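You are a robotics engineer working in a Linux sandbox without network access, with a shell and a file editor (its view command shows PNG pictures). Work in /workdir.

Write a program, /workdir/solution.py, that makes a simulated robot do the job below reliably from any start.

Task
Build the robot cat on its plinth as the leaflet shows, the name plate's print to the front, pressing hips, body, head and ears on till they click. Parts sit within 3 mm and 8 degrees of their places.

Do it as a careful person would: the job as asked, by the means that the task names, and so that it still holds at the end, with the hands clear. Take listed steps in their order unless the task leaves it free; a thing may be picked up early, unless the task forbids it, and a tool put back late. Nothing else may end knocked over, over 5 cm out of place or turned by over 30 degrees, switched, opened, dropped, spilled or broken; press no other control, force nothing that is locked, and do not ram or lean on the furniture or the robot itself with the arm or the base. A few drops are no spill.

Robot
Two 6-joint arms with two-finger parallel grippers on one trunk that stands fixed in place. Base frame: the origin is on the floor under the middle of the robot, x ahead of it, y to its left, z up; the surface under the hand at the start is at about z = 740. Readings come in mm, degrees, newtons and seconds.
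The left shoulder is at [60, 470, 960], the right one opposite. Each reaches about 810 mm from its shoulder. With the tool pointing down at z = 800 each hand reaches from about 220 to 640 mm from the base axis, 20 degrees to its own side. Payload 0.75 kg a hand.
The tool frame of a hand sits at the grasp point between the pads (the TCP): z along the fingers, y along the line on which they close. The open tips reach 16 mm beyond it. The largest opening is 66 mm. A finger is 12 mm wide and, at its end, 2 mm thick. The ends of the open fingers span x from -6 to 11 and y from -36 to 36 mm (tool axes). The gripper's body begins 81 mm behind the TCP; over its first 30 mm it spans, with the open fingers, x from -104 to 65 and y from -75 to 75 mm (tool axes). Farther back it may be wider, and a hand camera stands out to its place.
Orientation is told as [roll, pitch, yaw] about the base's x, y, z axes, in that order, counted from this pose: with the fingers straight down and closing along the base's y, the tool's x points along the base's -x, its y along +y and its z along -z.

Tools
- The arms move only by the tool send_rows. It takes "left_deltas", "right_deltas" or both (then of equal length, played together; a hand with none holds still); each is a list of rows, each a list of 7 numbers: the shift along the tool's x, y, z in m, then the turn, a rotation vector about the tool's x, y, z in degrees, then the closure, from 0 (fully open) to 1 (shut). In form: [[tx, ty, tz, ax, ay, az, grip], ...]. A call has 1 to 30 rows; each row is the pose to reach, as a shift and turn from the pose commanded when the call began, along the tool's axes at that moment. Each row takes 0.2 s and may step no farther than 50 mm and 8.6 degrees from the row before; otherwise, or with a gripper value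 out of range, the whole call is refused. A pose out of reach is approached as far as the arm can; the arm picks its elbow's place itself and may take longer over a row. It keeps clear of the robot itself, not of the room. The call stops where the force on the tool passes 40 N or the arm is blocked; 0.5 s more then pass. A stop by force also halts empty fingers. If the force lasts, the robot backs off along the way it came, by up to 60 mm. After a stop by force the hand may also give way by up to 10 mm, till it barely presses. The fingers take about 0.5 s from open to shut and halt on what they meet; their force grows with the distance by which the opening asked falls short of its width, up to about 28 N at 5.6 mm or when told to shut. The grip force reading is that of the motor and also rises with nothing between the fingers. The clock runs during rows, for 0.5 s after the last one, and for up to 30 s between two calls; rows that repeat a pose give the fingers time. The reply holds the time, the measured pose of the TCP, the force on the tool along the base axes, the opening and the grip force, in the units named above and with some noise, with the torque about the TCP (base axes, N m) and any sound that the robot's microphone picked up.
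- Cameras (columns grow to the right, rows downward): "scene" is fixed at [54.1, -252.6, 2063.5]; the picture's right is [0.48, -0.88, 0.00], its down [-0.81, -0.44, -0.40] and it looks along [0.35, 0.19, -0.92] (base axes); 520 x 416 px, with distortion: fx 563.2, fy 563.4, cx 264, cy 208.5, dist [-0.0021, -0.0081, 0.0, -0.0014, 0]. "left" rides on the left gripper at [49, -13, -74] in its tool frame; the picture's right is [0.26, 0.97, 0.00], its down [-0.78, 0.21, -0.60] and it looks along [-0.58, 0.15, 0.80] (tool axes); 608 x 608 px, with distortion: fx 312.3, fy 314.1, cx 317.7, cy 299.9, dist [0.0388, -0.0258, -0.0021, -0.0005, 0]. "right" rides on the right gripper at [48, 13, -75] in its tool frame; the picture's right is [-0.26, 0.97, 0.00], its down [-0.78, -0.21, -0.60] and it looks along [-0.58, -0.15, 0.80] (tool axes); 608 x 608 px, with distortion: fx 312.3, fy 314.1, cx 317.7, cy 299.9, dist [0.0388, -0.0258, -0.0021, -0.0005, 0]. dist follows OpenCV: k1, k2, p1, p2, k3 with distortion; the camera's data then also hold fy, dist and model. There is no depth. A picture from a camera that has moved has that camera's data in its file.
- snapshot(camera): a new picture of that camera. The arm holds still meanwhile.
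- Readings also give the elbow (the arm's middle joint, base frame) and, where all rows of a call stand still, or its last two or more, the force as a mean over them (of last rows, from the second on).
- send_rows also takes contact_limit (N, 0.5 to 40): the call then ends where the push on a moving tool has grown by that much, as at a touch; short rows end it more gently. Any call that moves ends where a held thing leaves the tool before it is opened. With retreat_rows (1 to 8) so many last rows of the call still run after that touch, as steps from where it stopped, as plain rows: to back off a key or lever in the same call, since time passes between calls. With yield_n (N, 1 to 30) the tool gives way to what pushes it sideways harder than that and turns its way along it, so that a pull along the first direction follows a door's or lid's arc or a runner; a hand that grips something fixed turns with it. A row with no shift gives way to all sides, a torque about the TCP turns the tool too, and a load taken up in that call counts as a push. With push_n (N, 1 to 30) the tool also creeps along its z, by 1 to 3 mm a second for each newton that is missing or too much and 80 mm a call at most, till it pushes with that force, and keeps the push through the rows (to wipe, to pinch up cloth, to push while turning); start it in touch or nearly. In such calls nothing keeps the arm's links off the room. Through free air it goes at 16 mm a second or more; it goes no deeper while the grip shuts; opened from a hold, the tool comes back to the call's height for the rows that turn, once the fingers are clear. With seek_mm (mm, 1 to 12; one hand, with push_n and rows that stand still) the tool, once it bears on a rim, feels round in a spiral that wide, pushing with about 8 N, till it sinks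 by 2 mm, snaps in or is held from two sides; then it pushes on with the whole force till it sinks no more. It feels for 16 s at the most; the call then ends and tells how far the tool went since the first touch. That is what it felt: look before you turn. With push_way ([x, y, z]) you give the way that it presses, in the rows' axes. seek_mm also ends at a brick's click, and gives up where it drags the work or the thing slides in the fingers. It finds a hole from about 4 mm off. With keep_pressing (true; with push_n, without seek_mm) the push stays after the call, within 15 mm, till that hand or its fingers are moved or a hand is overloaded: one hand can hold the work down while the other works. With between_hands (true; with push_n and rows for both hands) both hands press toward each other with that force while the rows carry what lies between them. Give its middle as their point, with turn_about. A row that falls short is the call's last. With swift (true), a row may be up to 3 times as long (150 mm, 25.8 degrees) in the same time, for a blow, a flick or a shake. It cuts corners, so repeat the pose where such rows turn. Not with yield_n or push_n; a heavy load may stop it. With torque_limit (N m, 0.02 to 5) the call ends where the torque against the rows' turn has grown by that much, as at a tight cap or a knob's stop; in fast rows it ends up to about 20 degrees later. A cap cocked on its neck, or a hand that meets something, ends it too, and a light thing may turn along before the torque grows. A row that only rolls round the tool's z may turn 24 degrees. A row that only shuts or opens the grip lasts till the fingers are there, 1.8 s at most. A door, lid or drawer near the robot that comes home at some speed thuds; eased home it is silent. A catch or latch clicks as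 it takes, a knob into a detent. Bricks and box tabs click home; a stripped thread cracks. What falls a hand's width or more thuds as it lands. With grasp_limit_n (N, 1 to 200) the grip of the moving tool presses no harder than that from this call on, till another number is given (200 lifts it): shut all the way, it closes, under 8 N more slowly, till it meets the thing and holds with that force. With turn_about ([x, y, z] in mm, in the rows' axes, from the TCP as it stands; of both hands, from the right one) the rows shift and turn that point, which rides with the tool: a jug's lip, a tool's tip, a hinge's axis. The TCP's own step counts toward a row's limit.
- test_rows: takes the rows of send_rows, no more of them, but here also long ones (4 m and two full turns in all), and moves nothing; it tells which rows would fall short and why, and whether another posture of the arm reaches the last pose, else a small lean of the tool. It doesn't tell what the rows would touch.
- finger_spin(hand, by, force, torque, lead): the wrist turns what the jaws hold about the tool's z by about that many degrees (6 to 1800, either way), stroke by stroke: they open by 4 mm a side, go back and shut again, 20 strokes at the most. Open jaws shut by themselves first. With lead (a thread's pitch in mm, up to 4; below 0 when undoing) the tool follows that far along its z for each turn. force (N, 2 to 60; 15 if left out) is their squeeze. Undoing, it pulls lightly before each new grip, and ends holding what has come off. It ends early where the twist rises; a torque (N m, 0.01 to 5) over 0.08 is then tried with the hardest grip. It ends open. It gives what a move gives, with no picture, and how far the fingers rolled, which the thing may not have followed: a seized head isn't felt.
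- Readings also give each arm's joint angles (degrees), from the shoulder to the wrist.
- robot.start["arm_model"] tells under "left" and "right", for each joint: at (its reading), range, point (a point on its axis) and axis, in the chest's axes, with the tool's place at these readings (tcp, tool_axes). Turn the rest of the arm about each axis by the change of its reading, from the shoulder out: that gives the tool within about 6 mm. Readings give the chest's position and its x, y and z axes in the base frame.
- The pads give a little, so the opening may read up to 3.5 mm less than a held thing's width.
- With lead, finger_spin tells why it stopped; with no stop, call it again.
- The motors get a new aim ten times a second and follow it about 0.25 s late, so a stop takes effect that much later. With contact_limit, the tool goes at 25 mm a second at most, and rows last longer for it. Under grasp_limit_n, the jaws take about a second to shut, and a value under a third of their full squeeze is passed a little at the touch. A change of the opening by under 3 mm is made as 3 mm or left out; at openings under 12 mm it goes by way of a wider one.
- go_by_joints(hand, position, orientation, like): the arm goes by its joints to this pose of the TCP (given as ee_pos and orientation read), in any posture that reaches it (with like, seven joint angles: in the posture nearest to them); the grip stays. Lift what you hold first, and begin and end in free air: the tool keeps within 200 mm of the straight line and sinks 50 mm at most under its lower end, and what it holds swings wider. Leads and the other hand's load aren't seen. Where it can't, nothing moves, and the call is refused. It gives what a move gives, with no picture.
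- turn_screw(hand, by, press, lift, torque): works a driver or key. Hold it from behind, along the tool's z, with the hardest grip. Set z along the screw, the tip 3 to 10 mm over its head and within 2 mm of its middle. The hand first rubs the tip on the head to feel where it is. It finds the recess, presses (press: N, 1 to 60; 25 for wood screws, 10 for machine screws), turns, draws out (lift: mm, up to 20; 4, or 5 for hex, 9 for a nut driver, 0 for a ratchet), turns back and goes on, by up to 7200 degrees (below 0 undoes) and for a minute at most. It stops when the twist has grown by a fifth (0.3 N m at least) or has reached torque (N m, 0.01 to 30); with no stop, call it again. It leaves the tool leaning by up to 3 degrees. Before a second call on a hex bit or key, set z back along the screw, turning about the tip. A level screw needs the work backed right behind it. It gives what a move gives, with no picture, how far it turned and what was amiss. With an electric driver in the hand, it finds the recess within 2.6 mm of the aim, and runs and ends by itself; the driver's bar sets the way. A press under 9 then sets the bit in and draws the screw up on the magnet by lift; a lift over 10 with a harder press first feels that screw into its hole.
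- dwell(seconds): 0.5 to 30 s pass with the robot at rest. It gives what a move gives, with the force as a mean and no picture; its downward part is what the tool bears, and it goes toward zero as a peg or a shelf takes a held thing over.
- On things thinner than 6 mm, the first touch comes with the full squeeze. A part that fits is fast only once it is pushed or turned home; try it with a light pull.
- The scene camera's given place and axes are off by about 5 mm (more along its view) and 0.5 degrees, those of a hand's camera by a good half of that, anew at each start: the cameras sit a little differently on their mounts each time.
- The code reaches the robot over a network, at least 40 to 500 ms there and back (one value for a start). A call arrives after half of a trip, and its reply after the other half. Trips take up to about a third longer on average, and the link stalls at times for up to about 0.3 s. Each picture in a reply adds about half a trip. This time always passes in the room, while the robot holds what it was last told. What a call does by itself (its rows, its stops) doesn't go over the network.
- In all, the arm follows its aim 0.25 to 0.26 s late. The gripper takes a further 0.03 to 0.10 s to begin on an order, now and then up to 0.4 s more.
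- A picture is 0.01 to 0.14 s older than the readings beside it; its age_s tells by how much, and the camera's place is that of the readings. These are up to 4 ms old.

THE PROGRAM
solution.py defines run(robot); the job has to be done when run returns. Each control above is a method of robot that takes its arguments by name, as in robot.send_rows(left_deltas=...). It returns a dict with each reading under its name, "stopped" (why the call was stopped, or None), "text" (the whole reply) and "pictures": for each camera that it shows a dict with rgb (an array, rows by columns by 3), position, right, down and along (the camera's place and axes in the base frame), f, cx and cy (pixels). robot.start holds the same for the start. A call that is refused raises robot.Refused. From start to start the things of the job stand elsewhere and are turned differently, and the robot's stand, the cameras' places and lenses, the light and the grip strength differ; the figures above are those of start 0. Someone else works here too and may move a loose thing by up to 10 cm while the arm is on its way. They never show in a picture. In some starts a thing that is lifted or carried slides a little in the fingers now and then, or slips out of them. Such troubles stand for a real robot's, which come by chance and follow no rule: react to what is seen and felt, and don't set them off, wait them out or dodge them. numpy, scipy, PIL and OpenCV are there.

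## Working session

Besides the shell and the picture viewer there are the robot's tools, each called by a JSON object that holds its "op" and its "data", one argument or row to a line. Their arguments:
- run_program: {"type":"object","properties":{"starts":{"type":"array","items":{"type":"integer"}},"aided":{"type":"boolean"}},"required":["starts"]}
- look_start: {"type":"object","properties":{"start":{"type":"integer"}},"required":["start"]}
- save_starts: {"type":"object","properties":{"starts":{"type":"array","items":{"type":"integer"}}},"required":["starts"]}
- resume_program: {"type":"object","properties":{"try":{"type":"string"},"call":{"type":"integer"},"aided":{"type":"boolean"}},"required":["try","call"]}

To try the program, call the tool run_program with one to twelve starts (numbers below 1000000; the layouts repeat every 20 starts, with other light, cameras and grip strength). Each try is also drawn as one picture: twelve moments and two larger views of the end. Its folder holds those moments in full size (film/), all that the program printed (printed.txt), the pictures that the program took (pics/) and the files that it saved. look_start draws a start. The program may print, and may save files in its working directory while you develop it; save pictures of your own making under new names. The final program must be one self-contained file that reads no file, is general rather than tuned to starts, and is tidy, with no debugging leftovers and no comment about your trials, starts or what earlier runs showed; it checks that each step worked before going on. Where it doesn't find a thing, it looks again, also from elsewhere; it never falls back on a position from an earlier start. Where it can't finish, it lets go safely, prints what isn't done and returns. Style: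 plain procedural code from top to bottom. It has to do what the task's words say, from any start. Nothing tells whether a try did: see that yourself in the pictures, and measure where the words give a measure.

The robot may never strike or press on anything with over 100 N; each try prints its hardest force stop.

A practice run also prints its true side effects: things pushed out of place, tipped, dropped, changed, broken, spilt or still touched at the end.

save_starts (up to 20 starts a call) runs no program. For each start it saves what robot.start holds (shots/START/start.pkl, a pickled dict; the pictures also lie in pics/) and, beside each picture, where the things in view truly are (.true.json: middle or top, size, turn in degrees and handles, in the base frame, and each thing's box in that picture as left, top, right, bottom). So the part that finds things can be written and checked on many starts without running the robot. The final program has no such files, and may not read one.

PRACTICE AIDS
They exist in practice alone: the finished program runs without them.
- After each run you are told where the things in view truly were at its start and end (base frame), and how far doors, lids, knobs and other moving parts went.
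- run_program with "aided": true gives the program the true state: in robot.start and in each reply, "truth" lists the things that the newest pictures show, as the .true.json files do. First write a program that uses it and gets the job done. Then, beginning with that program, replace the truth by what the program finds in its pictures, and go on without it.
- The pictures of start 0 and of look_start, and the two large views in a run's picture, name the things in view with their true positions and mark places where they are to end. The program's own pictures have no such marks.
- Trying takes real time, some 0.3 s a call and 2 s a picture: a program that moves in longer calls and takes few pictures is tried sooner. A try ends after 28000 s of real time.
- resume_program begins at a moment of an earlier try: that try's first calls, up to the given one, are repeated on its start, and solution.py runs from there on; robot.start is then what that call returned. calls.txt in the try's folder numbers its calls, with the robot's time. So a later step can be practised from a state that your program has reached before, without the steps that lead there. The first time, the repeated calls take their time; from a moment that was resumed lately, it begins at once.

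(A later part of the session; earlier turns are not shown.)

```bash
cd /workdir && cat src/f_robot.py src/g_paths.py
```

```text
# ---------------------------------------------------------------- driving the soft joints

JOINT_LOW = np.array([-60.0, -80.0, 24.0, -165.0, 10.0, -165.0])
JOINT_HIGH = np.array([110.0, 65.0, 160.0, 165.0, 120.0, 165.0])
STIFFNESS = np.array([1.5, 3.0, 3.0, 1.5, 1.5, 0.5])
# Link, mass in kg and centre of the arm's heavy pieces.
MASSES = [(1, 0.8, (20, 0, 200)), (2, 0.75, (0, 0, 180)), (4, 0.12, (0, 0, 45)), (6, 0.62, (-15, 0, -100))]
# By how much each joint misses its command: through friction, for each N m of weight, and always.
# These are first guesses with their spreads; every free move improves them.
LAG = np.array([[0.17, 0, 0], [1.12, 0.2, 0], [0.43, 0.11, 0], [0.17, 0.7, 0], [0.26, 0.2, 0], [0.2, 0.3, 0]])
LAG_SPREAD = np.array([[0.06, 0, 0.03], [0.2, 0.06, 0.3], [0.12, 0.06, 0.3], [0.06, 0.3, 0.1], [0.08, 0.2, 0.15],
                       [0.08, 0.2, 0.05]])


def tool_reading(reply, hand):
    roll, pitch, yaw = reply[hand + "_orientation"]
    return shift(*reply[hand + "_ee_pos"]) @ turn(2, yaw) @ turn(1, pitch) @ turn(0, roll) @ turn(1, 180)


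def camera_reading(picture):
    T = frame(picture["right"], picture["down"], picture["along"], picture["position"])
    u, _, v = np.linalg.svd(T[:3, :3])
    T[:3, :3] = u @ v
    return T


def new_arm(start, hand):
    """An arm's state. Its errors are those of its six joints, of its base and of its camera's mount."""
    tool = tool_reading(start, hand)
    q = joints_for(hand, tool)
    return dict(hand=hand, q=q, command=q, known=False, grip=0.0, gap=start[hand + "_finger_gap"], part=None, hold=None,
                errors=np.zeros(18), mount=inverse(tool) @ camera_reading(start["pictures"][hand]),
                lag=LAG.copy(), lag_doubt=np.array([np.diag(spread ** 2) for spread in LAG_SPREAD]))


def base_of(arm):
    return motion(arm["errors"][6:12], SHOULDER[arm["hand"]])


def tool_at(arm, q):
    return base_of(arm) @ links(arm["hand"], q + arm["errors"][:6])[-1]


def tool_of(arm):
    return tool_at(arm, arm["q"])


def eye_of(arm):
    return motion(arm["errors"][12:], arm["mount"][:3, 3]) @ arm["mount"]


def joints_to(arm, T):
    """The joint readings at which the tool truly has these poses."""
    return joints_for(arm["hand"], inverse(base_of(arm)) @ T) - arm["errors"][:6]


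def in_range(q):
    return ((q > JOINT_LOW) & (q < JOINT_HIGH)).all(-1)


def torques(hand, q, loads):
    """Joint torques in N m from loads (link, point in its frame, force)."""
    frames, s = np.array(links(hand, q)), -SIDE[hand]
    axes = frames[np.arange(6), :3, [2, 1, 1, 2, 1, 2]] * np.array([s, 1, 1, s, 1, s])[:, None]
    return sum((np.cross(apply(frames[link], point) - frames[:6, :3, 3], force) * axes).sum(1) * (np.arange(6) <= link)
               for link, point, force in loads) / 1000


def lag_terms(arm, q, way):
    weight = torques(arm["hand"], q, [(link, centre, -9.81 * mass * UP) for link, mass, centre in MASSES])
    return np.c_[-way, weight, np.ones(6)]


def command_for(arm, q, way, push=(0, 0, 0)):
    """The command that brings joints moving this way to q, with the finger pads pushing so."""
    give = torques(arm["hand"], q, [(6, PAD, np.array(push, float))]) / STIFFNESS
    return q - (lag_terms(arm, q, way) * arm["lag"]).sum(1) + give


def learn_lag(arm, way):
    """Improves the lag of the joints that have just moved freely."""
    for j, terms in enumerate(lag_terms(arm, arm["q"], way)):
        if abs(way[j]) == 1:
            doubt = arm["lag_doubt"][j]
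            gain = doubt @ terms / (terms @ doubt @ terms + 0.14 ** 2)
            arm["lag"][j] += gain * np.clip(arm["q"][j] - arm["command"][j] - terms @ arm["lag"][j], -0.6, 0.6)
            doubt += np.diag(LAG_SPREAD[j] ** 2) / 300 - np.outer(gain, terms @ doubt)


def take_reply(job, reply):
    for hand, arm in job["arms"].items():
        q = joints_for(hand, tool_reading(reply, hand))
        arm["q"] = q if np.isfinite(q).all() else np.array(reply[hand + "_joint angles"])[[0, 1, 3, 4, 5, 6]]
        arm["gap"] = reply[hand + "_finger_gap"]
        if arm["part"]:
            arm["part"]["pose"] = tool_of(arm) @ arm["hold"]
    job["clicked"] |= "click" in reply["text"]


def fix_command(job, arm):
    """Rows count from the commanded pose, which is unknown at first and after a stop: sets it outright."""
    command = command_for(arm, arm["q"], np.zeros(6))
    T = links(arm["hand"], command)[-1] @ turn(1, 180)
    angles = np.degrees([np.arctan2(T[2, 1], T[2, 2]), -np.arcsin(T[2, 0]), np.arctan2(T[1, 0], T[0, 0])])
    take_reply(job, job["robot"].go_by_joints(hand=arm["hand"], position=T[:3, 3].tolist(), orientation=angles.tolist(),
                                              like=np.insert(arm["q"], 2, 0.0).tolist()))
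    arm.update(command=command, known=True)


def send(job, arm, commands):
    """Plays joint commands, one a row unless they lie too far apart."""
    hand, rows = arm["hand"], []
    for a, b in zip([arm["command"]] + commands, commands):
        step = step_to(links(hand, a)[-1], links(hand, b)[-1])
        count = 1 + int(max(np.linalg.norm(step[:3]) / 46, np.linalg.norm(step[3:]) / 7.5))
        rows += list(np.linspace(a, b, count + 1)[1:])
    for first in range(0, len(rows), 22):
        back = inverse(links(hand, arm["command"])[-1])
        steps = [step_to(np.eye(4), back @ links(hand, q)[-1]) for q in rows[first:first + 22]]
        deltas = [np.r_[step[:3] / 1000, step[3:], arm["grip"]].tolist() for step in steps]
        reply = job["robot"].send_rows(**{hand + "_deltas": deltas})
        arm["command"] = rows[first + len(steps) - 1]
        take_reply(job, reply)
        if reply["stopped"] or "out of reach" in reply["text"]:
            arm.update(command=command_for(arm, arm["q"], np.zeros(6)), known=False)
            raise RuntimeError(f"the {hand} arm was stopped: {reply['stopped'] or 'out of reach'}")


def follow(job, arm, path, push=None):
    """Takes the joints along a path, leading each by its friction. A push grows along it; without one the way is free."""
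    last, way, commands = arm["q"], np.zeros(6), []
    for share, q in zip(np.linspace(0, 1, len(path) + 1)[1:], path):
        if not np.isfinite(q).all():
            raise RuntimeError(f"the {arm['hand']} arm cannot reach that far")
        new_way = np.clip(way + (q - last) / 0.2, -1, 1)
        if abs(new_way[1] - way[1]) > 0.8:
            commands.append(command_for(arm, last, new_way))
        commands.append(command_for(arm, q, new_way, np.zeros(3) if push is None else share * push))
        last, way = q, new_way
    far = np.abs(path[-1] - arm["q"]) > 0.5
    send(job, arm, commands)
    if push is None:
        learn_lag(arm, way * far)


def straight(arm, start, end, pace):
    """The joint path of a straight move, at so many mm a row."""
    step = step_to(start, end)
    count = 1 + int(max(np.linalg.norm(step[:3]), 5 * np.linalg.norm(step[3:])) / pace)
    return [joints_to(arm, motion(step * share, start[:3, 3]) @ start) for share in np.linspace(0, 1, count + 1)[1:]]


def move(job, arm, goal, pace=12.0, push=None):
    follow(job, arm, straight(arm, tool_of(arm), goal, pace), push)


def settle(job, arm, goal, within):
    """Moves to a pose in free air, and corrects till the readings are that near to it."""
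    for _ in range(5):
        miss = step_to(tool_of(arm), goal)
        if np.linalg.norm(miss * [1, 1, 0.5, 0.7, 0.7, 0.7]) < within:
            break
        move(job, arm, goal)


def set_gap(job, arm, gap):
    """Opens or shuts the fingers, with the arm at ease."""
    arm["grip"] = float(np.clip(1 - gap / WIDEST, 0, 1))
    send(job, arm, [command_for(arm, arm["q"], np.zeros(6))] * 3)


# ---------------------------------------------------------------- keeping clear of things

# The table, the robot's own stand, and the far edge of the work area, where the leaflet leans.
ROOM = [box(np.eye(4), (0, -1500, 0), (1500, 1500, TABLE)), box(np.eye(4), (-300, -700, 700), (215, 700, 835)),
        box(shift(755, 0, TABLE) @ turn(1, 23), (0, -170, 0), (300, 430, 330))]


def boxes_of(model, pose):
    return [box(pose, solid["points"].min(0), solid["points"].max(0)) for solid in model["solids"]]


def arm_boxes(arm):
    frames = [base_of(arm) @ T for T in links(arm["hand"], arm["q"] + arm["errors"][:6])]
    return ([box(frames[1], (-40, -50, -40), (95, 50, 335)), box(frames[2], (-40, -50, -30), (40, 50, 320)),
             box(frames[6], (-25, -60, -81), (28, 60, 16))] + [box(frames[6], *ends) for ends in HOUSING])


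def obstacles(job, without=()):
    parts = [part for part in job["parts"] if part["pose"] is not None and not any(part is other for other in without)]
    return ROOM + [b for part in parts for b in boxes_of(part["model"], part["pose"])]


def room_at(points, needs, boxes, most=40.0):
    """For each set of points, how far it stays from the boxes, up to a limit."""
    room = np.full(len(points), most)
    middles = points.mean(1)
    reach = np.linalg.norm(points - middles[:, None], axis=2).max(1) + np.max(needs)
    for into, half in boxes:
        near = np.linalg.norm(np.maximum(np.abs(apply(into, middles)) - half, 0), axis=1) < reach + room
        if near.any():
            x, y, z = np.abs(into[:3, :3] @ points[near].reshape(-1, 3).T + into[:3, 3:]) - half[:, None]
            apart = np.sqrt(sum(np.maximum(d, 0) ** 2 for d in (x, y, z))) + np.minimum(np.maximum(np.maximum(x, y), z), 0)
            room[near] = np.minimum(room[near], (apart.reshape(near.sum(), -1) - needs).min(1))
    return room


def placed(poses, points):
    """Points (one set, or one for each pose) as they lie at each of these poses."""
    return points @ poses[:, :3, :3].transpose(0, 2, 1) + poses[:, None, :3, 3]


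def room_along(arm, path, boxes):
    """How far the forearm, the gripper and what it holds stay from the boxes along a path."""
    points, needs = PROBES + PROBE_WAYS * arm["gap"], PROBE_ROOM
    if arm["part"]:
        load = apply(arm["hold"], arm["part"]["model"]["dots"][::3])
        points, needs = np.vstack([points, load]), np.r_[needs, np.zeros(len(load))]
    frames = base_of(arm) @ np.array([links(arm["hand"], q + arm["errors"][:6]) for q in path])
    forearm = np.outer(np.arange(0, 300, 30), UP)
    return np.minimum(room_at(placed(frames[:, 6], points), needs, boxes), room_at(placed(frames[:, 2], forearm), 50, boxes))


def raised(arm, T, up, inward=0.0):
    """The joints for a pose lifted so far, and drawn toward the shoulder at least as far as the reach demands."""
    wrist = apply(T, [0, 0, -HAND_LENGTH]) + UP * up - apply(base_of(arm), SHOULDER[arm["hand"]])
    out = np.hypot(*wrist[:2])
    inward = max(inward, out - np.sqrt(max(590.0 ** 2 - wrist[2] ** 2, 0)))
    return joints_to(arm, shift(*(-wrist[:2] / out * inward), up) @ T)


def swing(arm, a, b):
    """The joint path from one posture to another, in rows at full pace."""
    marks = [tool_at(arm, q) for q in np.linspace(a, b, 5)]
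    steps = np.array([step_to(u, v) for u, v in zip(marks, marks[1:])])
    rows = 4 * max(np.linalg.norm(steps[:, :3], axis=1).max() / 36, np.linalg.norm(steps[:, 3:], axis=1).max() / 7)
    return list(np.linspace(a, b, int(rows) + 2)[1:])


def travel(job, arm, goal, margin=22.0):
    """Goes to a pose by the lowest way that keeps clear of everything."""
    if not arm["known"]:
        fix_command(job, arm)
    boxes = obstacles(job, [arm["part"]]) + arm_boxes(job["arms"][OTHER[arm["hand"]]])
    start, end = tool_of(arm), joints_to(arm, goal)
    if not in_range(end):
        raise RuntimeError(f"the {arm['hand']} arm cannot reach that far")
    detours = []
    for q, T in ((arm["q"], start), (end, goal)):
        least = min(margin, room_along(arm, [q], boxes)[0] - 3)
        vias = [(up + inward, raised(arm, T, up, inward)) for up in (25, 60, 110, 170, 240) for inward in (0, 80, 160)]
        detours.append([(0, q, least)] + [(cost, via, margin) for cost, via in vias if in_range(via)
                                          and room_along(arm, np.linspace(q, via, 2 + cost // 25), boxes).min() >= least])
    for first, second in sorted(itertools.product(*detours), key=lambda pair: pair[0][0] + pair[1][0]):
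        between = np.linspace(first[1], second[1], 2 * len(swing(arm, first[1], second[1])) + 1)
        grown = 3.0 * np.arange(len(between))
        if (room_along(arm, between, boxes) >= np.minimum(margin, np.minimum(first[2] + grown, second[2] + grown[::-1]))).all():
            stops = [arm["q"]] + [via[1] for via in (first, second) if via[0]] + [end]
            path = [q for a, b in zip(stops, stops[1:]) for q in swing(arm, a, b)]
            before = path[-2] if len(path) > 1 else arm["q"]
            return follow(job, arm, path[:-1] + [0.3 * before + 0.7 * end, end])
    raise RuntimeError(f"the {arm['hand']} arm finds no free way")


def pointing(position, azimuth, tilt, roll=0.0):
    """The tool pose whose fingers lean from straight down toward an azimuth."""
    return shift(*position) @ turn(2, azimuth) @ turn(1, 180 - tilt) @ turn(2, roll)


def park(job, arm):
    """Takes an arm out of the other's way and out of the scene camera's view of the work."""
    side = SIDE[arm["hand"]]
    goal = pointing((170, side * 220, 1020), -side * 66, 0)
    if np.linalg.norm(step_to(tool_of(arm), goal)) > 25:
        travel(job, arm, goal)
```

```bash
cd /workdir && cat src/h_finding.py
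```

```text
# ---------------------------------------------------------------- finding the parts

WORK_AREA = np.stack(np.meshgrid(np.arange(220.0, 830, 4), np.arange(-600.0, 500, 4), indexing="ij"), -1)
BEFORE_LEAFLET = (WORK_AREA[..., 0] < 750) | (WORK_AREA[..., 1] < -220)


def cover(mask, view, camera, points, grow):
    """Strikes the picture of a convex solid out of a mask."""
    seen = apply(inverse(camera), points)
    if seen[:, 2].min() > 0:
        outline = cv2.convexHull(np.clip(project(view, seen), -5000, 5000).round().astype(np.int32))
        cv2.fillConvexPoly(mask.view(np.uint8), outline, 0)
        cv2.polylines(mask.view(np.uint8), [outline], True, 0, 2 * grow + 1)


def clear_of_robot(job, view):
    """The pixels of a view that the robot does not hide."""
    clear = np.pad(np.ones(np.array(view["image"].shape[:2]) - 10, bool), 5)
    for hand, arm in job["arms"].items():
        if hand == view["name"]:
            clear[-30:] = False
            for side, k in itertools.product((-1, 1), range(3)):
                cover(clear, view, eye_of(arm), finger_points(FINGER[k:k + 2], side, view["gap"]), 4 + 4 * k)
        elif view["name"] == "scene":
            for into, half in arm_boxes(arm):
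                cover(clear, view, view["pose"], apply(inverse(into), SIGNS * half), 1)
    return clear


def take_view(job, name):
    picture = job["robot"].snapshot(camera=name)["pictures"][name]
    view = dict(name=name, image=cv2.GaussianBlur(np.asarray(picture["rgb"], np.uint8), (0, 0), 0.6), free={}, maps={},
                f=picture["f"], fy=picture["fy"], cx=picture["cx"] - 0.5, cy=picture["cy"] - 0.3, dist=picture["dist"])
    if name == "scene":
        view["pose"] = job["scene"]
    else:
        arm = job["arms"][name]
        view.update(q=arm["q"], gap=arm["gap"], pose=tool_of(arm) @ eye_of(arm))
    view["clear"] = clear_of_robot(job, view)
    return view


def colour_map(view, colour):
    if colour not in view["maps"]:
        view["maps"][colour] = (255 * likeness(view["image"].astype(np.float32), colour)).astype(np.uint8)
    return view["maps"][colour] / np.float32(255)


def evidence(view, colour, others):
    """For each pixel, how much it speaks for a thing of this colour; nothing where other parts or the robot show."""
    clear = view["clear"].copy()
    for part in others:
        for solid in part["model"]["solids"]:
            if solid["colour"] != DARK or colour not in HUES:
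                cover(clear, view, view["pose"], apply(part["pose"], solid["points"]), 1)
    return (colour_map(view, colour) - 0.4) * clear


def seeds(model, views, maps, height):
    """The places over the table at which the views agree on the model's colour, best first."""
    grid = np.dstack([WORK_AREA, np.full(WORK_AREA.shape[:2], height)])
    votes = np.array([sample(shows, project(view, apply(inverse(view["pose"]), grid))) for view, shows in zip(views, maps)])
    size = np.ptp(model["dots"][:, :2], axis=0).min()
    heat = cv2.GaussianBlur(votes.sum(0) / ((votes != 0).sum(0) + 0.3), (0, 0), size / 16)
    peaks = (heat == cv2.dilate(heat, np.ones((7, 7)))) & (heat > 0.03) & BEFORE_LEAFLET
    return WORK_AREA[peaks][np.argsort(-heat[peaks])]


def colour_score(model, poses, views, maps):
    """For each pose, the area of the model that has its colour in the views less that which has not, and all seen."""
    dots, facing = placed(poses, model["dots"]), model["facing"] @ poses[:, :3, :3].transpose(0, 2, 1)
    score, seen = np.zeros((2, len(poses)))
    for view, shows in zip(views, maps):
        area = np.maximum(facing @ unit(view["pose"][:3, 3] - dots[0, 0]), 0)
        value = sample(shows, project(view, apply(inverse(view["pose"]), dots).astype(np.float32)))
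        score += (area * value).sum(1) / 0.6
        seen += (area * (value != 0)).sum(1)
    return score, seen


def views_of(views, point, most):
    """The numbers of the views that show a point best."""
    around = point + 14 * SIGNS
    worth = [sample(view["clear"], project(view, apply(inverse(view["pose"]), around))).mean() ** 2
             * view["f"] / np.linalg.norm(point - view["pose"][:3, 3]) for view in views]
    return [k for k in np.argsort(worth)[::-1][:most] if worth[k] > 0.05]


def guesses(model, lies, seed, views, maps):
    """Every way to lie and every heading near a seed, each shifted to its best place, with the scores."""
    poses = np.array([shift(*seed, 0) @ turn(2, yaw) @ lie for lie in lies for yaw in range(0, 360, 20)])
    for stride in (8.0, 4.0, 2.0):
        moves = np.array([shift(x * stride, y * stride, 0) for x in (-1, 0, 1) for y in (-1, 0, 1)])
        scores = np.array([colour_score(model, step @ poses, views, maps)[0] for step in moves])
        poses = moves[scores.argmax(0)] @ poses
        order = np.argsort(-scores.max(0))[:max(len(poses) // 2, 8)]
        poses, scores = poses[order], scores.max(0)[order]
    return poses, scores


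def item_of(part, name=None, spread=(), pose=None):
    """A part as the fit takes it: free to move by a spread under a name, or else only hiding others."""
    pose = part["pose"] if pose is None else pose
    free = {name: freedom(apply(pose, part["model"]["middle"]), spread)} if name is not None else {}
    return dict(model=part["model"], pose=pose, free=free, weight=float(name is not None))


def neighbours(job, part, point, within=220.0):
    return [other for other in job["parts"] if other is not part and other["pose"] is not None
            and np.linalg.norm(other["pose"][:3, 3] - point) < within]


def fit_part(job, part, pose, views, spread, reach=10):
    """The fitted pose of one part, the share of its edge points that the views confirm, and their number."""
    items = [item_of(part, "part", spread, pose)] + [item_of(other) for other in neighbours(job, part, pose[:3, 3])]
    result = fit(views, items, reach)
    count = result["count"].sum()
    return result["poses"][0], result["support"].sum() / max(count, 1), count


def find(job, part, views, lies):
    """Searches the views for a part, wherever it is on the table, and tells whether it was found."""
    model, found = part["model"], []
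    maps = [evidence(view, model["paint"], neighbours(job, part, np.zeros(3), np.inf)) for view in views]
    height = np.mean([apply(lie, model["middle"])[2] for lie in lies])
    for seed in seeds(model, views, maps, height)[:8]:
        chosen = views_of(views, np.r_[seed, height], 5)
        near, shows = [views[k] for k in chosen], [maps[k] for k in chosen]
        poses, scores = guesses(model, lies, seed, near, shows)
        whole = len(near) * np.abs(model["facing"]).sum() / 4
        found.append((scores[0] / (colour_score(model, poses[:1], near, shows)[1][0] + 0.1 * whole + 1), poses, near, shows))
    best = (0.0, None)
    for _, poses, near, shows in sorted(found, key=lambda entry: -entry[0])[:3]:
        fits = [fit_part(job, part, pose, near, (3, 3, 0, 0, 0, 10)) for pose in poses[:4]]
        pose = max(fits, key=lambda f: (f[1] - 0.45) * f[2])[0]
        middle = apply(pose, model["solids"][0]["middle"])
        fits.append(fit_part(job, part, motion([0, 0, 0, 0, 0, 180], middle) @ pose, near, (2, 2, 0, 0, 0, 4), 7))
        pose, share, count = max(fits, key=lambda f: (f[1] - 0.45) * f[2])
        score, seen = colour_score(model, pose[None], near, shows)
        merit = share * count / (count + 5) * max(score[0], 0) / (seen[0] + 1)
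        DEBUG("  cand", part["kind"], pose[:2, 3], round(heading(pose[:, 0])), np.array([_, share, count, score[0] / (seen[0] + 1), merit]))
        if merit > best[0]:
            best = merit, pose
    part["pose"] = best[1] if best[0] > 0.3 else None
    return part["pose"] is not None


# ---------------------------------------------------------------- the first survey

# Usual sizes of an arm's errors: joints, base, camera mount (once the fingers have been seen).
ERROR_SPREAD = np.array([2.5] * 6 + [6, 6, 4, 0.5, 0.5, 0.01] + [0.3, 0.3, 0.3, 0.1, 0.1, 0.1])
# The survey's views: ahead of and aside from the middle of the kit, swing, tilt and roll of the tool.
SURVEY = [(-120, -30, 0, 10, 0), (-110, 140, 0, 0, 60), (-70, 260, 0, 5, 20), (40, 280, 35, 30, 10),
          (110, 230, 0, 20, 90), (120, 170, 0, 42, 0), (10, 160, -40, 30, 10), (10, 0, 10, 40, -60)]


def see_fingers(arm, views):
    """Finds how the hand's camera sits from where it sees the finger tips."""
    fingers = []
    for side in (-1, 1):
        model = make_model([(DARK, finger_points(FINGER[:2], side, views[0]["gap"]))])
        model["sharp"][:] = False
        fingers.append(dict(model=model, pose=np.eye(4), free={}, weight=1 / len(views)))
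    tips = np.zeros_like(views[0]["clear"])
    tips[5:400, 5:-5] = True
    spread = np.array([3, 3, 3, 0.2, 0.2, 0.2])
    free = {"mount": freedom(arm["mount"][:3, 3], spread)}
    result = fit([dict(view, pose=arm["mount"], clear=tips, free=free) for view in views], fingers, 25)
    arm["errors"][12:] = result["x"]["mount"] * spread
    DEBUG("fingers", arm["errors"][12:], result["support"].sum() / result["count"].sum())


def pose_views(job, views, spread):
    """Poses the hands' views by their arms' errors, and lets them follow changes of those errors."""
    for view in views:
        arm = job["arms"][view["name"]]
        variants = [arm] + [dict(arm, errors=arm["errors"] + change) for change in np.diag(spread) / 100]
        cameras = [tool_at(variant, view["q"]) @ eye_of(variant) for variant in variants]
        basis = np.array([step_to(cameras[0], camera) for camera in cameras[1:]]).T * 100
        view.update(pose=cameras[0], free={view["name"]: freedom(cameras[0][:3, 3], basis)})


def match_colours(job, arm, views):
    """Finds the arm's errors roughly: those that put the parts onto their colours in all its views."""
    rng = np.random.default_rng(0)
    parts = [part for part in job["parts"] if part["pose"] is not None]
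    colours = sorted({part["model"]["paint"] for part in parts})
    dots = np.vstack([apply(part["pose"], rng.choice(part["model"]["dots"], 12)) for part in parts])
    layer = np.repeat([colours.index(part["model"]["paint"]) for part in parts], 12)
    aparts = []
    for view in views:
        blobs = [cv2.medianBlur(((colour_map(view, colour) < 0.5) | ~view["clear"]).astype(np.uint8), 5) for colour in colours]
        apart = np.minimum([cv2.distanceTransform(blob, cv2.DIST_L2, 3) for blob in blobs], 254).astype(np.uint8)
        apart[:, ~view["clear"]] = 255
        aparts.append(apart)
    shape = np.eye(9)
    for blur in (30, 22, 16, 11, 8, 6, 4, 3, 3):
        pose_views(job, views, ERROR_SPREAD)
        tries = rng.multivariate_normal(np.zeros(9), shape, 1500).astype(np.float32)
        worth, score = np.r_[np.exp(-np.arange(255.0) / blur), 0.6], -0.5 * (tries ** 2).sum(1)
        for view, apart in zip(views, aparts):
            pivot, basis = view["free"][view["name"]]
            pixels = np.array([project(view, apply(inverse(motion(step, pivot) @ view["pose"]), dots))
                               for step in [np.zeros(6)] + list(basis.T[:9] / 10)], np.float32)
            at = np.clip(pixels[0] + np.tensordot(tries, 10 * (pixels[1:] - pixels[0]), 1) + 0.5, 0, apart.shape[1] - 1)
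            score = score + worth[apart[layer, at[..., 1].astype(int), at[..., 0].astype(int)]].sum(1)
        best = tries[np.argsort(-score)[:60]]
        arm["errors"][:9] += best.mean(0) * ERROR_SPREAD[:9]
        shape = 1.3 * np.cov(best.T) + 1e-4 * np.eye(9)
    DEBUG("colours", arm["errors"][:9])


def adjust(job, views, scene, parts, reach):
    """Fits both arms' errors, the scene camera and the parts' places to all views at once."""
    pose_views(job, views, ERROR_SPREAD)
    scene["free"] = {"scene": freedom(scene["pose"][:3, 3], (8, 8, 12, 0.5, 0.5, 0.5))}
    items = [item_of(part, number, (4, 4, 0, 0, 0, 6)) for number, part in enumerate(parts)]
    result = fit(views + [scene], items, reach)
    for hand, arm in job["arms"].items():
        arm["errors"] += result["x"][hand] * ERROR_SPREAD
    common = np.mean([arm["errors"][6:8] for arm in job["arms"].values()], 0)
    for arm in job["arms"].values():
        arm["errors"][6:8] -= common
    for part, pose in zip(parts, result["poses"]):
        part["pose"] = shift(*-common, 0) @ pose
    job["scene"] = scene["pose"] = shift(*-common, 0) @ result["cameras"][-1]
    pose_views(job, views, ERROR_SPREAD)
    for view in views + [scene]:
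        view["free"] = {}
    shares = result["support"].sum(1) / np.maximum(result["count"].sum(1), 1)
    DEBUG("adjust", shares)
    return min(np.median([share for share, view in zip(shares, views) if view["name"] == hand]) for hand in HANDS)


def viewpoint(arm, target, swing_by, tilt, roll, distance):
    """A tool pose from which the camera sees a target, leaning more than asked where the reach demands it."""
    side = SIDE[arm["hand"]]
    azimuth = heading(target - SHOULDER[arm["hand"]])
    for more in range(0, 50, 5):
        T = pointing(target, azimuth + side * swing_by * (1 - more / 50), min(tilt + more, 55), side * roll)
        T = T @ shift(25, 0, -distance / np.sqrt(-T[2, 2]))
        q = joints_to(arm, T)
        if in_range(q) and q[2] > 32:
            return T
    return None


def look_round(job, arm, middle):
    """Pictures of the arm's side of the table, in postures as different as can be."""
    views = []
    for ahead, aside, swing_by, tilt, roll in SURVEY:
        target = np.array([middle[0] + ahead, middle[1] + SIDE[arm["hand"]] * aside, TABLE + 20])
        goal = viewpoint(arm, target, swing_by, tilt, roll, 175)
        if goal is not None:
            travel(job, arm, goal, 38)
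            views.append(take_view(job, arm["hand"]))
    park(job, arm)
    return views


def find_all(job, views, colours):
    for part in job["parts"]:
        part["pose"] = None
    for part in job["parts"]:
        if part["model"]["paint"] in colours:
            find(job, part, views, RESTS[part["kind"]][:1])
    return [part for part in job["parts"] if part["pose"] is not None]


def survey(job):
    """Finds all parts, and from them what is amiss in the arms' readings."""
    for arm in job["arms"].values():
        park(job, arm)
    scene, views = take_view(job, "scene"), []
    parts = find_all(job, [scene], [DARK, *HUES])
    middle = np.mean([part["pose"][:2, 3] for part in parts], 0)
    for arm in job["arms"].values():
        own = look_round(job, arm, middle)
        see_fingers(arm, own[:4])
        for view in own:
            view["clear"] = clear_of_robot(job, view)
        match_colours(job, arm, own)
        views += own
    for reach in (16, 10):
        adjust(job, views, scene, parts, reach)
    parts = find_all(job, views + [scene], [DARK, WHITE, GREY, *HUES])
    for reach in (7, 7):
        share = adjust(job, views, scene, parts, reach)
    return views + [scene]
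```

```bash
cd /workdir && cat src/i_plan.py src/j_carry.py src/z_run.py
```

```text
# ---------------------------------------------------------------- choosing grasps

SPARE = 11.0
LIFT = 50.0
REGRASP_COST = 5.0


def grasp_table(kind):
    """All tool poses, in a part's frame, that pinch it, with their widths and costs."""
    rows = []
    for (point, axis, width, cost), flip, angle in itertools.product(HOLDS[kind], (1, -1), range(0, 360, 10)):
        y, z = flip * np.eye(3)[axis], turn(axis, angle)[:3, (axis + 1) % 3]
        rows.append((frame(np.cross(y, z), y, z, point) @ shift(*-PAD), width, cost))
    return [np.array(column, float) for column in zip(*rows)]


GRASPS = {kind: grasp_table(kind) for kind in MODELS}


def backed_off(tools, distance):
    """Tool poses moved up by a distance, within the plane of their fingers' faces."""
    y, above = tools[..., :3, 1], tools.copy()
    above[..., :3, 3] += unit(UP - y * y[..., 2:]) * distance
    return above


def grasp_costs(arm, part, pose, rise, boxes):
    """How awkward each grasp is for an arm with the part at a pose; infinite where it is out of reach or in the way."""
    grasps, widths, own = GRASPS[part["kind"]]
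    tools, costs = pose @ grasps, np.full(len(own), np.inf)
    low, high = joints_to(arm, tools), joints_to(arm, backed_off(tools, rise))
    k = np.nonzero(in_range(low) & in_range(high) & (tools[:, 2, 2] < -0.3) & (np.abs(tools[:, 2, 1]) < 0.7))[0]
    boxes, room = boxes + boxes_of(part["model"], pose), np.full(len(own), np.inf)
    for height in (0, 12, 30, rise):
        if len(k):
            probes = PROBES + PROBE_WAYS * np.minimum(widths[k] + SPARE, WIDEST)[:, None, None]
            room[k] = np.minimum(room[k], room_at(placed(backed_off(tools[k], height), probes), PROBE_ROOM, boxes, 6.0))
            k = k[room[k] > 1]
    tilt = np.degrees(np.arccos(np.clip(-tools[k, 2, 2], -1, 1)))
    stretch, straight_wrist = np.maximum([42, 28] - np.minimum(low[k], high[k])[:, [2, 4]], 0).T
    costs[k] = (own[k] + (tilt / 30) ** 2 + (6 - room[k]) ** 2 / 12 + (stretch / 12) ** 2 + (straight_wrist / 12) ** 2
                + (low[k, 5] / 130) ** 2)
    return costs


def cost_table(job, part, poses, rise, boxes):
    """The costs of all grasps of both arms, a row for each pose."""
    return np.array([np.concatenate([grasp_costs(arm, part, pose, rise, boxes) for arm in job["arms"].values()])
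                     for pose in poses])


def alike(part, pose):
    """The poses in which a part is just the same as in this one."""
    if part["kind"] != "leg":
        return [pose]
    return [pose @ flip @ turn(2, yaw) for flip in (np.eye(4), shift(0, 0, 26) @ turn(0, 180)) for yaw in range(0, 360, 15)]


def free_spots(job, part):
    """Clear places on the table near a part: two that are handy for each arm, and one that both reach."""
    grid = WORK_AREA[::4, ::4].reshape(-1, 2)
    points = np.c_[grid, np.full(len(grid), TABLE + 8)][:, None]
    size = np.linalg.norm(part["model"]["points"] - part["model"]["middle"], axis=1).max()
    room = room_at(points, size, obstacles(job, [part])[1:] + job["reserved"], 60.0)
    reaches = [np.linalg.norm(grid - SHOULDER[hand][:2], axis=1) for hand in HANDS]
    spots = []
    for reach in reaches + reaches + [np.maximum(*reaches) - 60]:
        cost = (60 - room) / 12 + np.linalg.norm(grid - part["pose"][:2, 3], axis=1) / 100 + ((reach - 440) / 90) ** 2
        cost[(room < 12) | (reach > 600)] = np.inf
        for spot in spots:
            cost[np.linalg.norm(grid - spot, axis=1) < 60] = np.inf
        if np.isfinite(cost.min()):
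            spots.append(grid[cost.argmin()])
    return spots


def plan_carry(job, part, goals, rise):
    """The first carry on the best way to take a part to one of the goals, by way of the table if need be."""
    boxes, starts = obstacles(job, [part]), alike(part, part["pose"])
    taking, leaving = cost_table(job, part, starts, LIFT, boxes), 2 * cost_table(job, part, goals, rise, boxes)
    ends = list(goals)
    if np.isfinite(taking).any() and (taking.min(0) + leaving.min(0)).min() > taking.min() + leaving.min() + REGRASP_COST:
        lies = RESTS[part["kind"]][:1 if max(pose[2, 2] for pose in starts) > 0.95 else None]
        stops = [shift(*spot, 0) @ turn(2, yaw) @ lie for spot in free_spots(job, part) for lie in lies
                 for yaw in range(0, 360, 30)]
        between, direct = cost_table(job, part, stops, LIFT, boxes).reshape(len(stops), leaving.shape[1]), leaving
        for _ in range(4):
            onward = (between + leaving.min(0)).min(1, keepdims=True) + REGRASP_COST
            leaving = np.vstack([direct, between + onward])
        ends += stops
    totals = taking.min(0) + leaving.min(0)
    best = totals.argmin()
    hand, grasp = divmod(best, len(totals) // 2)
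    end = leaving[:, best].argmin()
    return dict(cost=totals[best], arm=job["arms"][HANDS[hand]], grasp=GRASPS[part["kind"]][0][grasp],
                width=GRASPS[part["kind"]][1][grasp], start=starts[taking[:, best].argmin()], end=ends[end],
                final=end < len(goals))


# ---------------------------------------------------------------- picking up and setting down

def see_held(job, arm, view=None):
    """Measures how the part sits in the fingers."""
    view, part, tool = view or take_view(job, arm["hand"]), arm["part"], tool_of(arm)
    spread = np.kron(np.eye(2), tool[:3, :3]) * [2.5, 0.5, 2.5, 1.5, 5, 1.5]
    pose, share, count = fit_part(job, part, part["pose"], [view], spread, 25)
    pose, share, count = fit_part(job, part, pose, [view], spread / 2, 7)
    DEBUG("held", part["kind"], step_to(arm["hold"], inverse(tool) @ pose), round(share, 2), count, "gap", arm["gap"], "pic", view["id"])
    if share < 0.5:
        raise RuntimeError(f"the {part['kind']} is not seen in the fingers")
    part["pose"], arm["hold"] = pose, inverse(tool) @ pose


def see_lying(job, arm, part):
    """Measures from close by where a part lies."""
    view = take_view(job, arm["hand"])
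    pose, share, count = fit_part(job, part, part["pose"], [view], (2.5, 2.5, 0, 0, 0, 5), 16)
    DEBUG("lying", part["kind"], step_to(part["pose"], pose)[[0, 1, 5]], round(share, 2), count, "pic", view["id"])
    if share < 0.5:
        raise RuntimeError(f"the {part['kind']} is not where it was")
    part["pose"] = pose


def grasp_part(job, part, carry):
    """Brings the fingers round a part and shuts them."""
    arm, grasp, width = carry["arm"], carry["grasp"], carry["width"]
    part["pose"] = carry["start"]
    park(job, job["arms"][OTHER[arm["hand"]]])
    arm["grip"] = max(1 - (width + SPARE) / WIDEST, 0.0)
    travel(job, arm, backed_off(part["pose"] @ grasp, LIFT))
    see_lying(job, arm, part)
    goal = part["pose"] @ grasp
    settle(job, arm, backed_off(goal, LIFT), 3.0)
    move(job, arm, goal)
    DEBUG("at grasp", step_to(goal, tool_of(arm)))
    settle(job, arm, goal, 1.5)
    set_gap(job, arm, 0)
    DEBUG("shut", step_to(goal, tool_of(arm)), "gap", arm["gap"], "of", width)
    if not width - 5 < arm["gap"] < width + 2.5:
        raise RuntimeError(f"the fingers missed the {part['kind']}")
    slid = step_to(np.eye(4), inverse(tool_of(arm)) @ goal) * [1, 0, 1, 0, 1, 0]
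    arm.update(part=part, hold=motion(slid, np.zeros(3)) @ inverse(grasp), width=width)


def pick_up(job, part, carry):
    arm = carry["arm"]
    grasp_part(job, part, carry)
    move(job, arm, backed_off(tool_of(arm), LIFT))
    see_held(job, arm)


def let_go(job, arm, rise):
    """Opens the fingers and draws them back."""
    set_gap(job, arm, 0)
    arm["part"] = None
    set_gap(job, arm, arm["width"] + SPARE)
    move(job, arm, backed_off(tool_of(arm), rise))


def set_down(job, arm, pose):
    part = arm["part"]
    travel(job, arm, shift(0, 0, LIFT - 15) @ pose @ inverse(arm["hold"]))
    see_held(job, arm)
    goal = pose @ inverse(arm["hold"])
    move(job, arm, shift(0, 0, 6) @ goal)
    move(job, arm, goal, 3.0, -2.0 * UP)
    DEBUG("set down", step_to(goal, tool_of(arm)))
    let_go(job, arm, LIFT)
    part["pose"] = pose
    see_lying(job, arm, part)


def new_job(robot):
    kinds = ["plinth"] + [kind for kind, _ in STEPS]
    parts = [dict(kind=kind, model=model, pose=None, seat=None) for kind, model in MODELS.items()
             for _ in range(kinds.count(kind))]
    return dict(robot=robot, arms={hand: new_arm(robot.start, hand) for hand in HANDS}, parts=parts, plinth=parts[0],
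                scene=camera_reading(robot.start["pictures"]["scene"]), reserved=[], clicked=False)
```

```bash
cd /workdir && cat dev/build.py dev/rec.py dev/lib.py dev/pics.py dev/ex6.py
```

```text
import glob,sys,re
s=''.join(open(f).read() for f in sorted(glob.glob('/workdir/src/*.py')))
if len(sys.argv)>1 and sys.argv[1]=='final':
    s=re.sub(r'^ *(DEBUG|MARK)\(.*\n','',s,flags=re.M).rstrip()+'\n'
else:
    s+=open('/workdir/dev/rec.py').read()+''.join(open(f).read() for f in sys.argv[1:])+'\nrun=_wrap(run)\n'
    s+='_run=run\ndef run(robot): _run(robot)\n'
compile(s,'solution.py','exec');open('/workdir/solution.py','w').write(s);print(s.count('\n'),'lines')
# ---- dev recording
import pickle as _pk, time as _tm, traceback as _tb, copy as _cp
np.set_printoptions(precision=2,suppress=True,linewidth=220)
_OUT=open('out.txt','w');_LOG=[];_S={'t':0,'job':None,'pic':0,'calls':0,'truth':None}
def DEBUG(*a): print('%6.1f'%_S['t'],*a,file=_OUT,flush=True)
def _strip(r):
    r=dict(r);r['pictures']={k:{a:b for a,b in v.items() if a!='rgb'} for k,v in r.get('pictures',{}).items()};return r
def _state(job):
    P=job['parts'];ix=lambda p:None if p is None else [i for i,o in enumerate(P) if o is p][0]
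    return _cp.deepcopy(dict({k:v for k,v in job.items() if k not in('robot','arms','parts','plinth','views')},parts=[{k:v for k,v in p.items() if k!='model'} for p in P],arms={h:dict(a,part=ix(a['part'])) for h,a in job['arms'].items()}))
def _restore(robot,st):
    job=_cp.deepcopy(st);job['robot']=robot
    for p in job['parts']: p['model']=MODELS[p['kind']]
    job['plinth']=job['parts'][0]
    for a in job['arms'].values(): a['part']=None if a['part'] is None else job['parts'][a['part']]
    return job
class _Rec:
    def __init__(s,r): s.r=r;s.start=r.start;s.Refused=r.Refused;_LOG.append(('start',{},_strip(r.start)))
    def __getattr__(s,n):
        def f(**k):
            r=getattr(s.r,n)(**k);_S['calls']+=1;_LOG.append((n,k,_strip(r)));_S['t']=r.get('time_s',_S['t'])
            if r.get('truth'): _S['truth']=r['truth']
            x=[l for l in r['text'].split('\n') if l and not l.startswith(('left_','right_','chest','time','right joints','left joints'))]
            if n!='snapshot' and (x or r['stopped']): DEBUG('   !',n,r['stopped'],x if not r['stopped'] else [l for l in x if r['stopped'] not in l])
            return r
        return f
_take_view=take_view
def take_view(job,name):
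    v=_take_view(job,name);v['id']=_S['pic'];_LOG.append(('view',dict(id=_S['pic'],name=name,t=_S['t']),_state(job)));_S['pic']+=1;return v
_send=send
def send(job,arm,commands):
    q0=arm['q']
    try: _send(job,arm,commands)
    finally: _LOG.append(('sent',dict(hand=arm['hand'],q0=q0,q=arm['q'],cmd=arm['command'],t=_S['t'],errors=arm['errors'].copy(),held=arm['part'] and arm['part']['kind']),None))
def MARK(job,tag):
    _LOG.append(('mark',dict(tag=tag,call=_S['calls'],t=_S['t']),_state(job)));DEBUG('== MARK',tag,'call',_S['calls'],'pic',_S['pic'],'cpu',round(_tm.process_time()));_pk.dump(_LOG,open('log.pkl','wb'))
def _wrap(fn):
    def run(robot):
        try: fn(_Rec(robot))
        except Exception: DEBUG(_tb.format_exc());print(_tb.format_exc()[-400:])
        finally: DEBUG('cpu',_tm.process_time());_pk.dump(_LOG,open('log.pkl','wb'));_OUT.close()
    return run
import glob,pickle,json,time,sys,os
for f in sorted(glob.glob('/workdir/src/*.py')): exec(compile(open(f).read(),f,'exec'))
np.set_printoptions(precision=2,suppress=True,linewidth=200)
KIND={'weighted plinth':'plinth','robot boot':'boot','ribbed leg':'leg','robot arm':'arm','cat tail':'tail','bell collar':'collar','name plate':'plate','hip block':'hips','robot body':'body','cat head':'head','cat ear':'ear'}
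CY=dict(hips=15,tail=3.5,collar=-4)
def true_pose(t):
    return shift(t['centre'][0],t['centre'][1],t['foot_top_z'][0])@turn(2,t['yaw'])@shift(0,-CY.get(KIND[t['name']],0),0)
def true_parts(s):
    T=json.load(open(glob.glob(f'/workdir/shots/{s%20}/pics/*scene*.true.json')[0]))['things']
    return sorted([dict(kind=KIND[t['name']],model=MODELS[KIND[t['name']]],pose=true_pose(t),seat=None) for t in T if t['name'] in KIND],key=lambda p:list(MODELS).index(p['kind']))
def overlay(view,camera,items,poses,zoom=None,size=600,pad=15,step=2.5):
    e=visible_edges(view,camera,items,poses,step)
    px=project(view,apply(inverse(camera),e['points']))
    H,W=view['image'].shape[:2]
    lo,span=np.zeros(2),max(H,W)
    if zoom is not None and np.isin(e['item'],zoom).any():
        q=px[np.isin(e['item'],zoom)];span=(q.max(0)-q.min(0)).max()+2*pad;lo=(q.max(0)+q.min(0))/2-span/2
    s=size/span
    src=np.clip(view['image'],0,255).astype(np.uint8)[:,:,::-1].copy();src[~view['clear'],0]=np.minimum(src[~view['clear'],0].astype(int)+50,255)
    im=cv2.warpAffine(src,np.array([[s,0,-lo[0]*s],[0,s,-lo[1]*s]]),(size,size),flags=cv2.INTER_CUBIC)
    for p,c in zip((px-lo)*s,e['colour']): cv2.circle(im,(int(p[0]*8),int(p[1]*8)),8 if s>1.5 else 3,(255,255,0) if c else (255,0,255),-1,cv2.LINE_AA,3)
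    return im if view['name']=='scene' else im[::-1,::-1].copy()
def sheet(ims,fn='/workdir/view/a.png',n=5):
    ims=list(ims)+[ims[0]*0]*(-len(ims)%n)
    cv2.imwrite(fn,np.vstack([np.hstack(ims[i:i+n]) for i in range(0,len(ims),n)]))
def start_of(s): return pickle.load(open(f'/workdir/shots/{s}/start.pkl','rb'))
def DEBUG(*a): pass
def compare(parts,truth):
    out=[]
    for t in truth:
        c=[p for p in parts if p['kind']==t['kind'] and p['pose'] is not None and np.linalg.norm(p['pose'][:2,3]-t['pose'][:2,3])<45]
        out.append(step_to(t['pose'],c[0]['pose'])[[0,1,5]] if c else np.full(3,np.nan))
    out=np.array(out);return out
class Still:
    def __init__(s,d): s.start=d
    def snapshot(s,camera): return s.start
import copy as _cp
def MARK(*a): pass
def restore(st,robot=None):
    job=_cp.deepcopy(st);job['robot']=robot
    for p in job['parts']: p['model']=MODELS[p['kind']]
    job['plinth']=job['parts'][0]
    for a in job['arms'].values(): a['part']=None if a['part'] is None else job['parts'][a['part']]
    return job
class Run:
    def __init__(s,name):
        s.dir=glob.glob('/workdir/runs/'+name)[0];s.log=pickle.load(open(s.dir+'/log.pkl','rb'));s.start=int(s.dir.split('start')[-1].split('_')[0])
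        s.views=[(s.log[i-1][2],e[1],e[2]) for i,e in enumerate(s.log) if e[0]=='view']
        s.files=sorted(glob.glob(s.dir+'/pics/*.png'),key=lambda f:int(os.path.basename(f).split('_')[0]));s.files=[f for f in s.files if not os.path.basename(f).startswith('000_')]
        s.marks=[(e[1],e[2]) for e in s.log if e[0]=='mark']
    def view(s,k,job=None):
        r,m,st=s.views[k];n=m['name'];assert n in s.files[k],(n,s.files[k])
        r=dict(r,pictures={n:dict(r['pictures'][n],rgb=cv2.imread(s.files[k])[:,:,::-1].copy())})
        if job is None: job=restore(st)
        else:
            for h in HANDS: job['arms'][h].update(q=st['arms'][h]['q'],gap=st['arms'][h]['gap'])
        job['robot']=Still(r);v=_take_view(job,n);v['id']=k;v['truth']=r.get('truth');return job,v
_take_view=take_view
class Ideal:
    """kinematic stand-in"""
    Refused=KeyError
    def __init__(s,d): s.start=d;s.T={h:tool_reading(d,h) for h in HANDS};s.t=0;s.gap={h:66. for h in HANDS}
    def rep(s):
        r=dict(text='',stopped=None)
        for h in HANDS:
            T=s.T[h]@turn(1,180);r[h+'_ee_pos']=T[:3,3];r[h+'_orientation']=np.degrees([np.arctan2(T[2,1],T[2,2]),-np.arcsin(T[2,0]),np.arctan2(T[1,0],T[0,0])]);r[h+'_finger_gap']=s.gap[h]
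        return r
    def go_by_joints(s,hand,position,orientation,like): s.T[hand]=tool_reading({hand+'_ee_pos':position,hand+'_orientation':orientation},hand);return s.rep()
    def send_rows(s,**k):
        for h in HANDS:
            if h+'_deltas' in k:
                R=np.array(k[h+'_deltas']);s.t+=.2*len(R)+.8;s.T[h]=s.T[h]@motion(R[-1,:6]*[1e3,1e3,1e3,1,1,1],np.zeros(3));s.gap[h]=66*(1-R[-1,6])
        return s.rep()
    def snapshot(s,camera): return s.start
def pic(R,k,kind=None,size=480,pad=25,edges=True):
    job,v=R.view(k);P=[p for p in job['parts'] if p['pose'] is not None]
    z=None
    if kind: z=[min((i for i,p in enumerate(P) if p['kind']==kind),key=lambda i:np.linalg.norm(P[i]['pose'][:3,3]-v['pose'][:3,3]))]
    if not edges: v['image']=(255*(v['image']/255.)**.6).astype(np.uint8)
    im=overlay(v,v['pose'],[item_of(p,1,[1]*6) for p in P],[p['pose'] for p in P],z,size,pad,4 if edges else 25);cv2.putText(im,str(k),(3,14),0,0.5,(0,255,255),1);return im
exec(open('/workdir/dev/lib.py').read())
ims=[];size=480
for a in sys.argv[1:]:
    if a.startswith('size='): size=int(a[5:]);continue
    if 'start' in a: R=Run(a);continue
    k,*kind=a.rstrip('!').split(':');ims.append(pic(R,int(k),kind[0] if kind else None,size,edges=not a.endswith('!')))
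sheet(ims,n=min(len(ims),1920//size))
def tilt_of(T): return round(np.degrees(np.arccos(-T[2,2])))
def truth(kind,near):
    N={'plinth':'weighted plinth','boot':'robot boot','leg':'ribbed leg','arm':'robot arm','tail':'cat tail','collar':'bell collar','plate':'name plate','hips':'hip block','body':'robot body','head':'cat head','ear':'cat ear'}
    c=[t for t in _S['truth'] or [] if t['name']==N[kind]]
    if c: t=min(c,key=lambda t:np.linalg.norm(t['centre']-near[:3,3]));DEBUG('   truth',t['centre'],t['yaw'],t['tilt'],t['foot_top_z'])
def show(job,part):
    goals=[shift(*sp,0)@turn(2,y)@RESTS[part['kind']][0] for sp in free_spots(job,part) for y in(-120,-90,-60)]
    c=plan_carry(job,part,goals,LIFT);arm=c['arm'];DEBUG('PLAN',part['kind'],c['cost'],arm['hand'],c['width'],tilt_of(c['start']@c['grasp']))
    if np.isinf(c['cost']): return
    pick_up(job,part,c);truth(part['kind'],part['pose'])
    if part['kind'] not in SHOWN:
        SHOWN.add(part['kind']);s=SIDE[arm['hand']];o=job['arms'][OTHER[arm['hand']]]
        travel(job,arm,pointing((380,s*50,1000),-s*70,min(tilt_of(tool_of(arm))+95,115)))
        see_held(job,arm)
        o['grip']=0.
        travel(job,o,pointing(part['pose'][:3,3],s*80,85)@shift(10,0,-70),10)
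        v=take_view(job,o['hand']);p,sh,n=fit_part(job,part,part['pose'],[v],(2,2,2,2,2,2),16);DEBUG('UNDER',part['kind'],v['id'],step_to(part['pose'],p),sh)
        park(job,o)
    set_down(job,arm,c['end'])
SHOWN=set()
def run(robot):
    job=new_job(robot)
    survey(job)
    MARK(job,'surveyed')
    pl=job['plinth'];new=shift(390,0,740)@turn(2,-90)
    job['reserved']=[box(motion(step_to(pl['pose'],new)*k,pl['pose'][:3,3])@pl['pose'],(-90,-80,0),(90,80,40)) for k in np.linspace(0,1,5)]
    for p in job['parts'][1:]:
        if room_at(apply(p['pose'],p['model']['points'])[None],0,job['reserved'])[0]<0: show(job,p)
    MARK(job,'cleared')
    c=plan_carry(job,pl,[new],LIFT);arm=c['arm'];DEBUG('PLAN plinth',c['cost'],c['width'],c['final'])
    grasp_part(job,pl,c);a=tool_of(arm);b=new@inverse(arm['hold']);b[2,3]=a[2,3]
    path=straight(arm,a,b,6)
    for k in range(0,len(path),5):
        follow(job,arm,path[k:k+5],np.zeros(3));DEBUG('drag',step_to(tool_at(arm,path[k:k+5][-1]),tool_of(arm)),_LOG[-2][2][arm['hand']+'_contact_force'],arm['gap'])
    let_go(job,arm,LIFT)
    pl['pose']=shift(*pl['pose'][:2,3],740)@turn(2,heading(pl['pose'][:,0]))
    see_lying(job,arm,pl);truth('plinth',pl['pose'])
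    MARK(job,'dragged')
    for k in('plate','ear','arm','body','hips','tail','collar','head','leg'):
        if k not in SHOWN: show(job,[p for p in job['parts'] if p['kind']==k][0])
```

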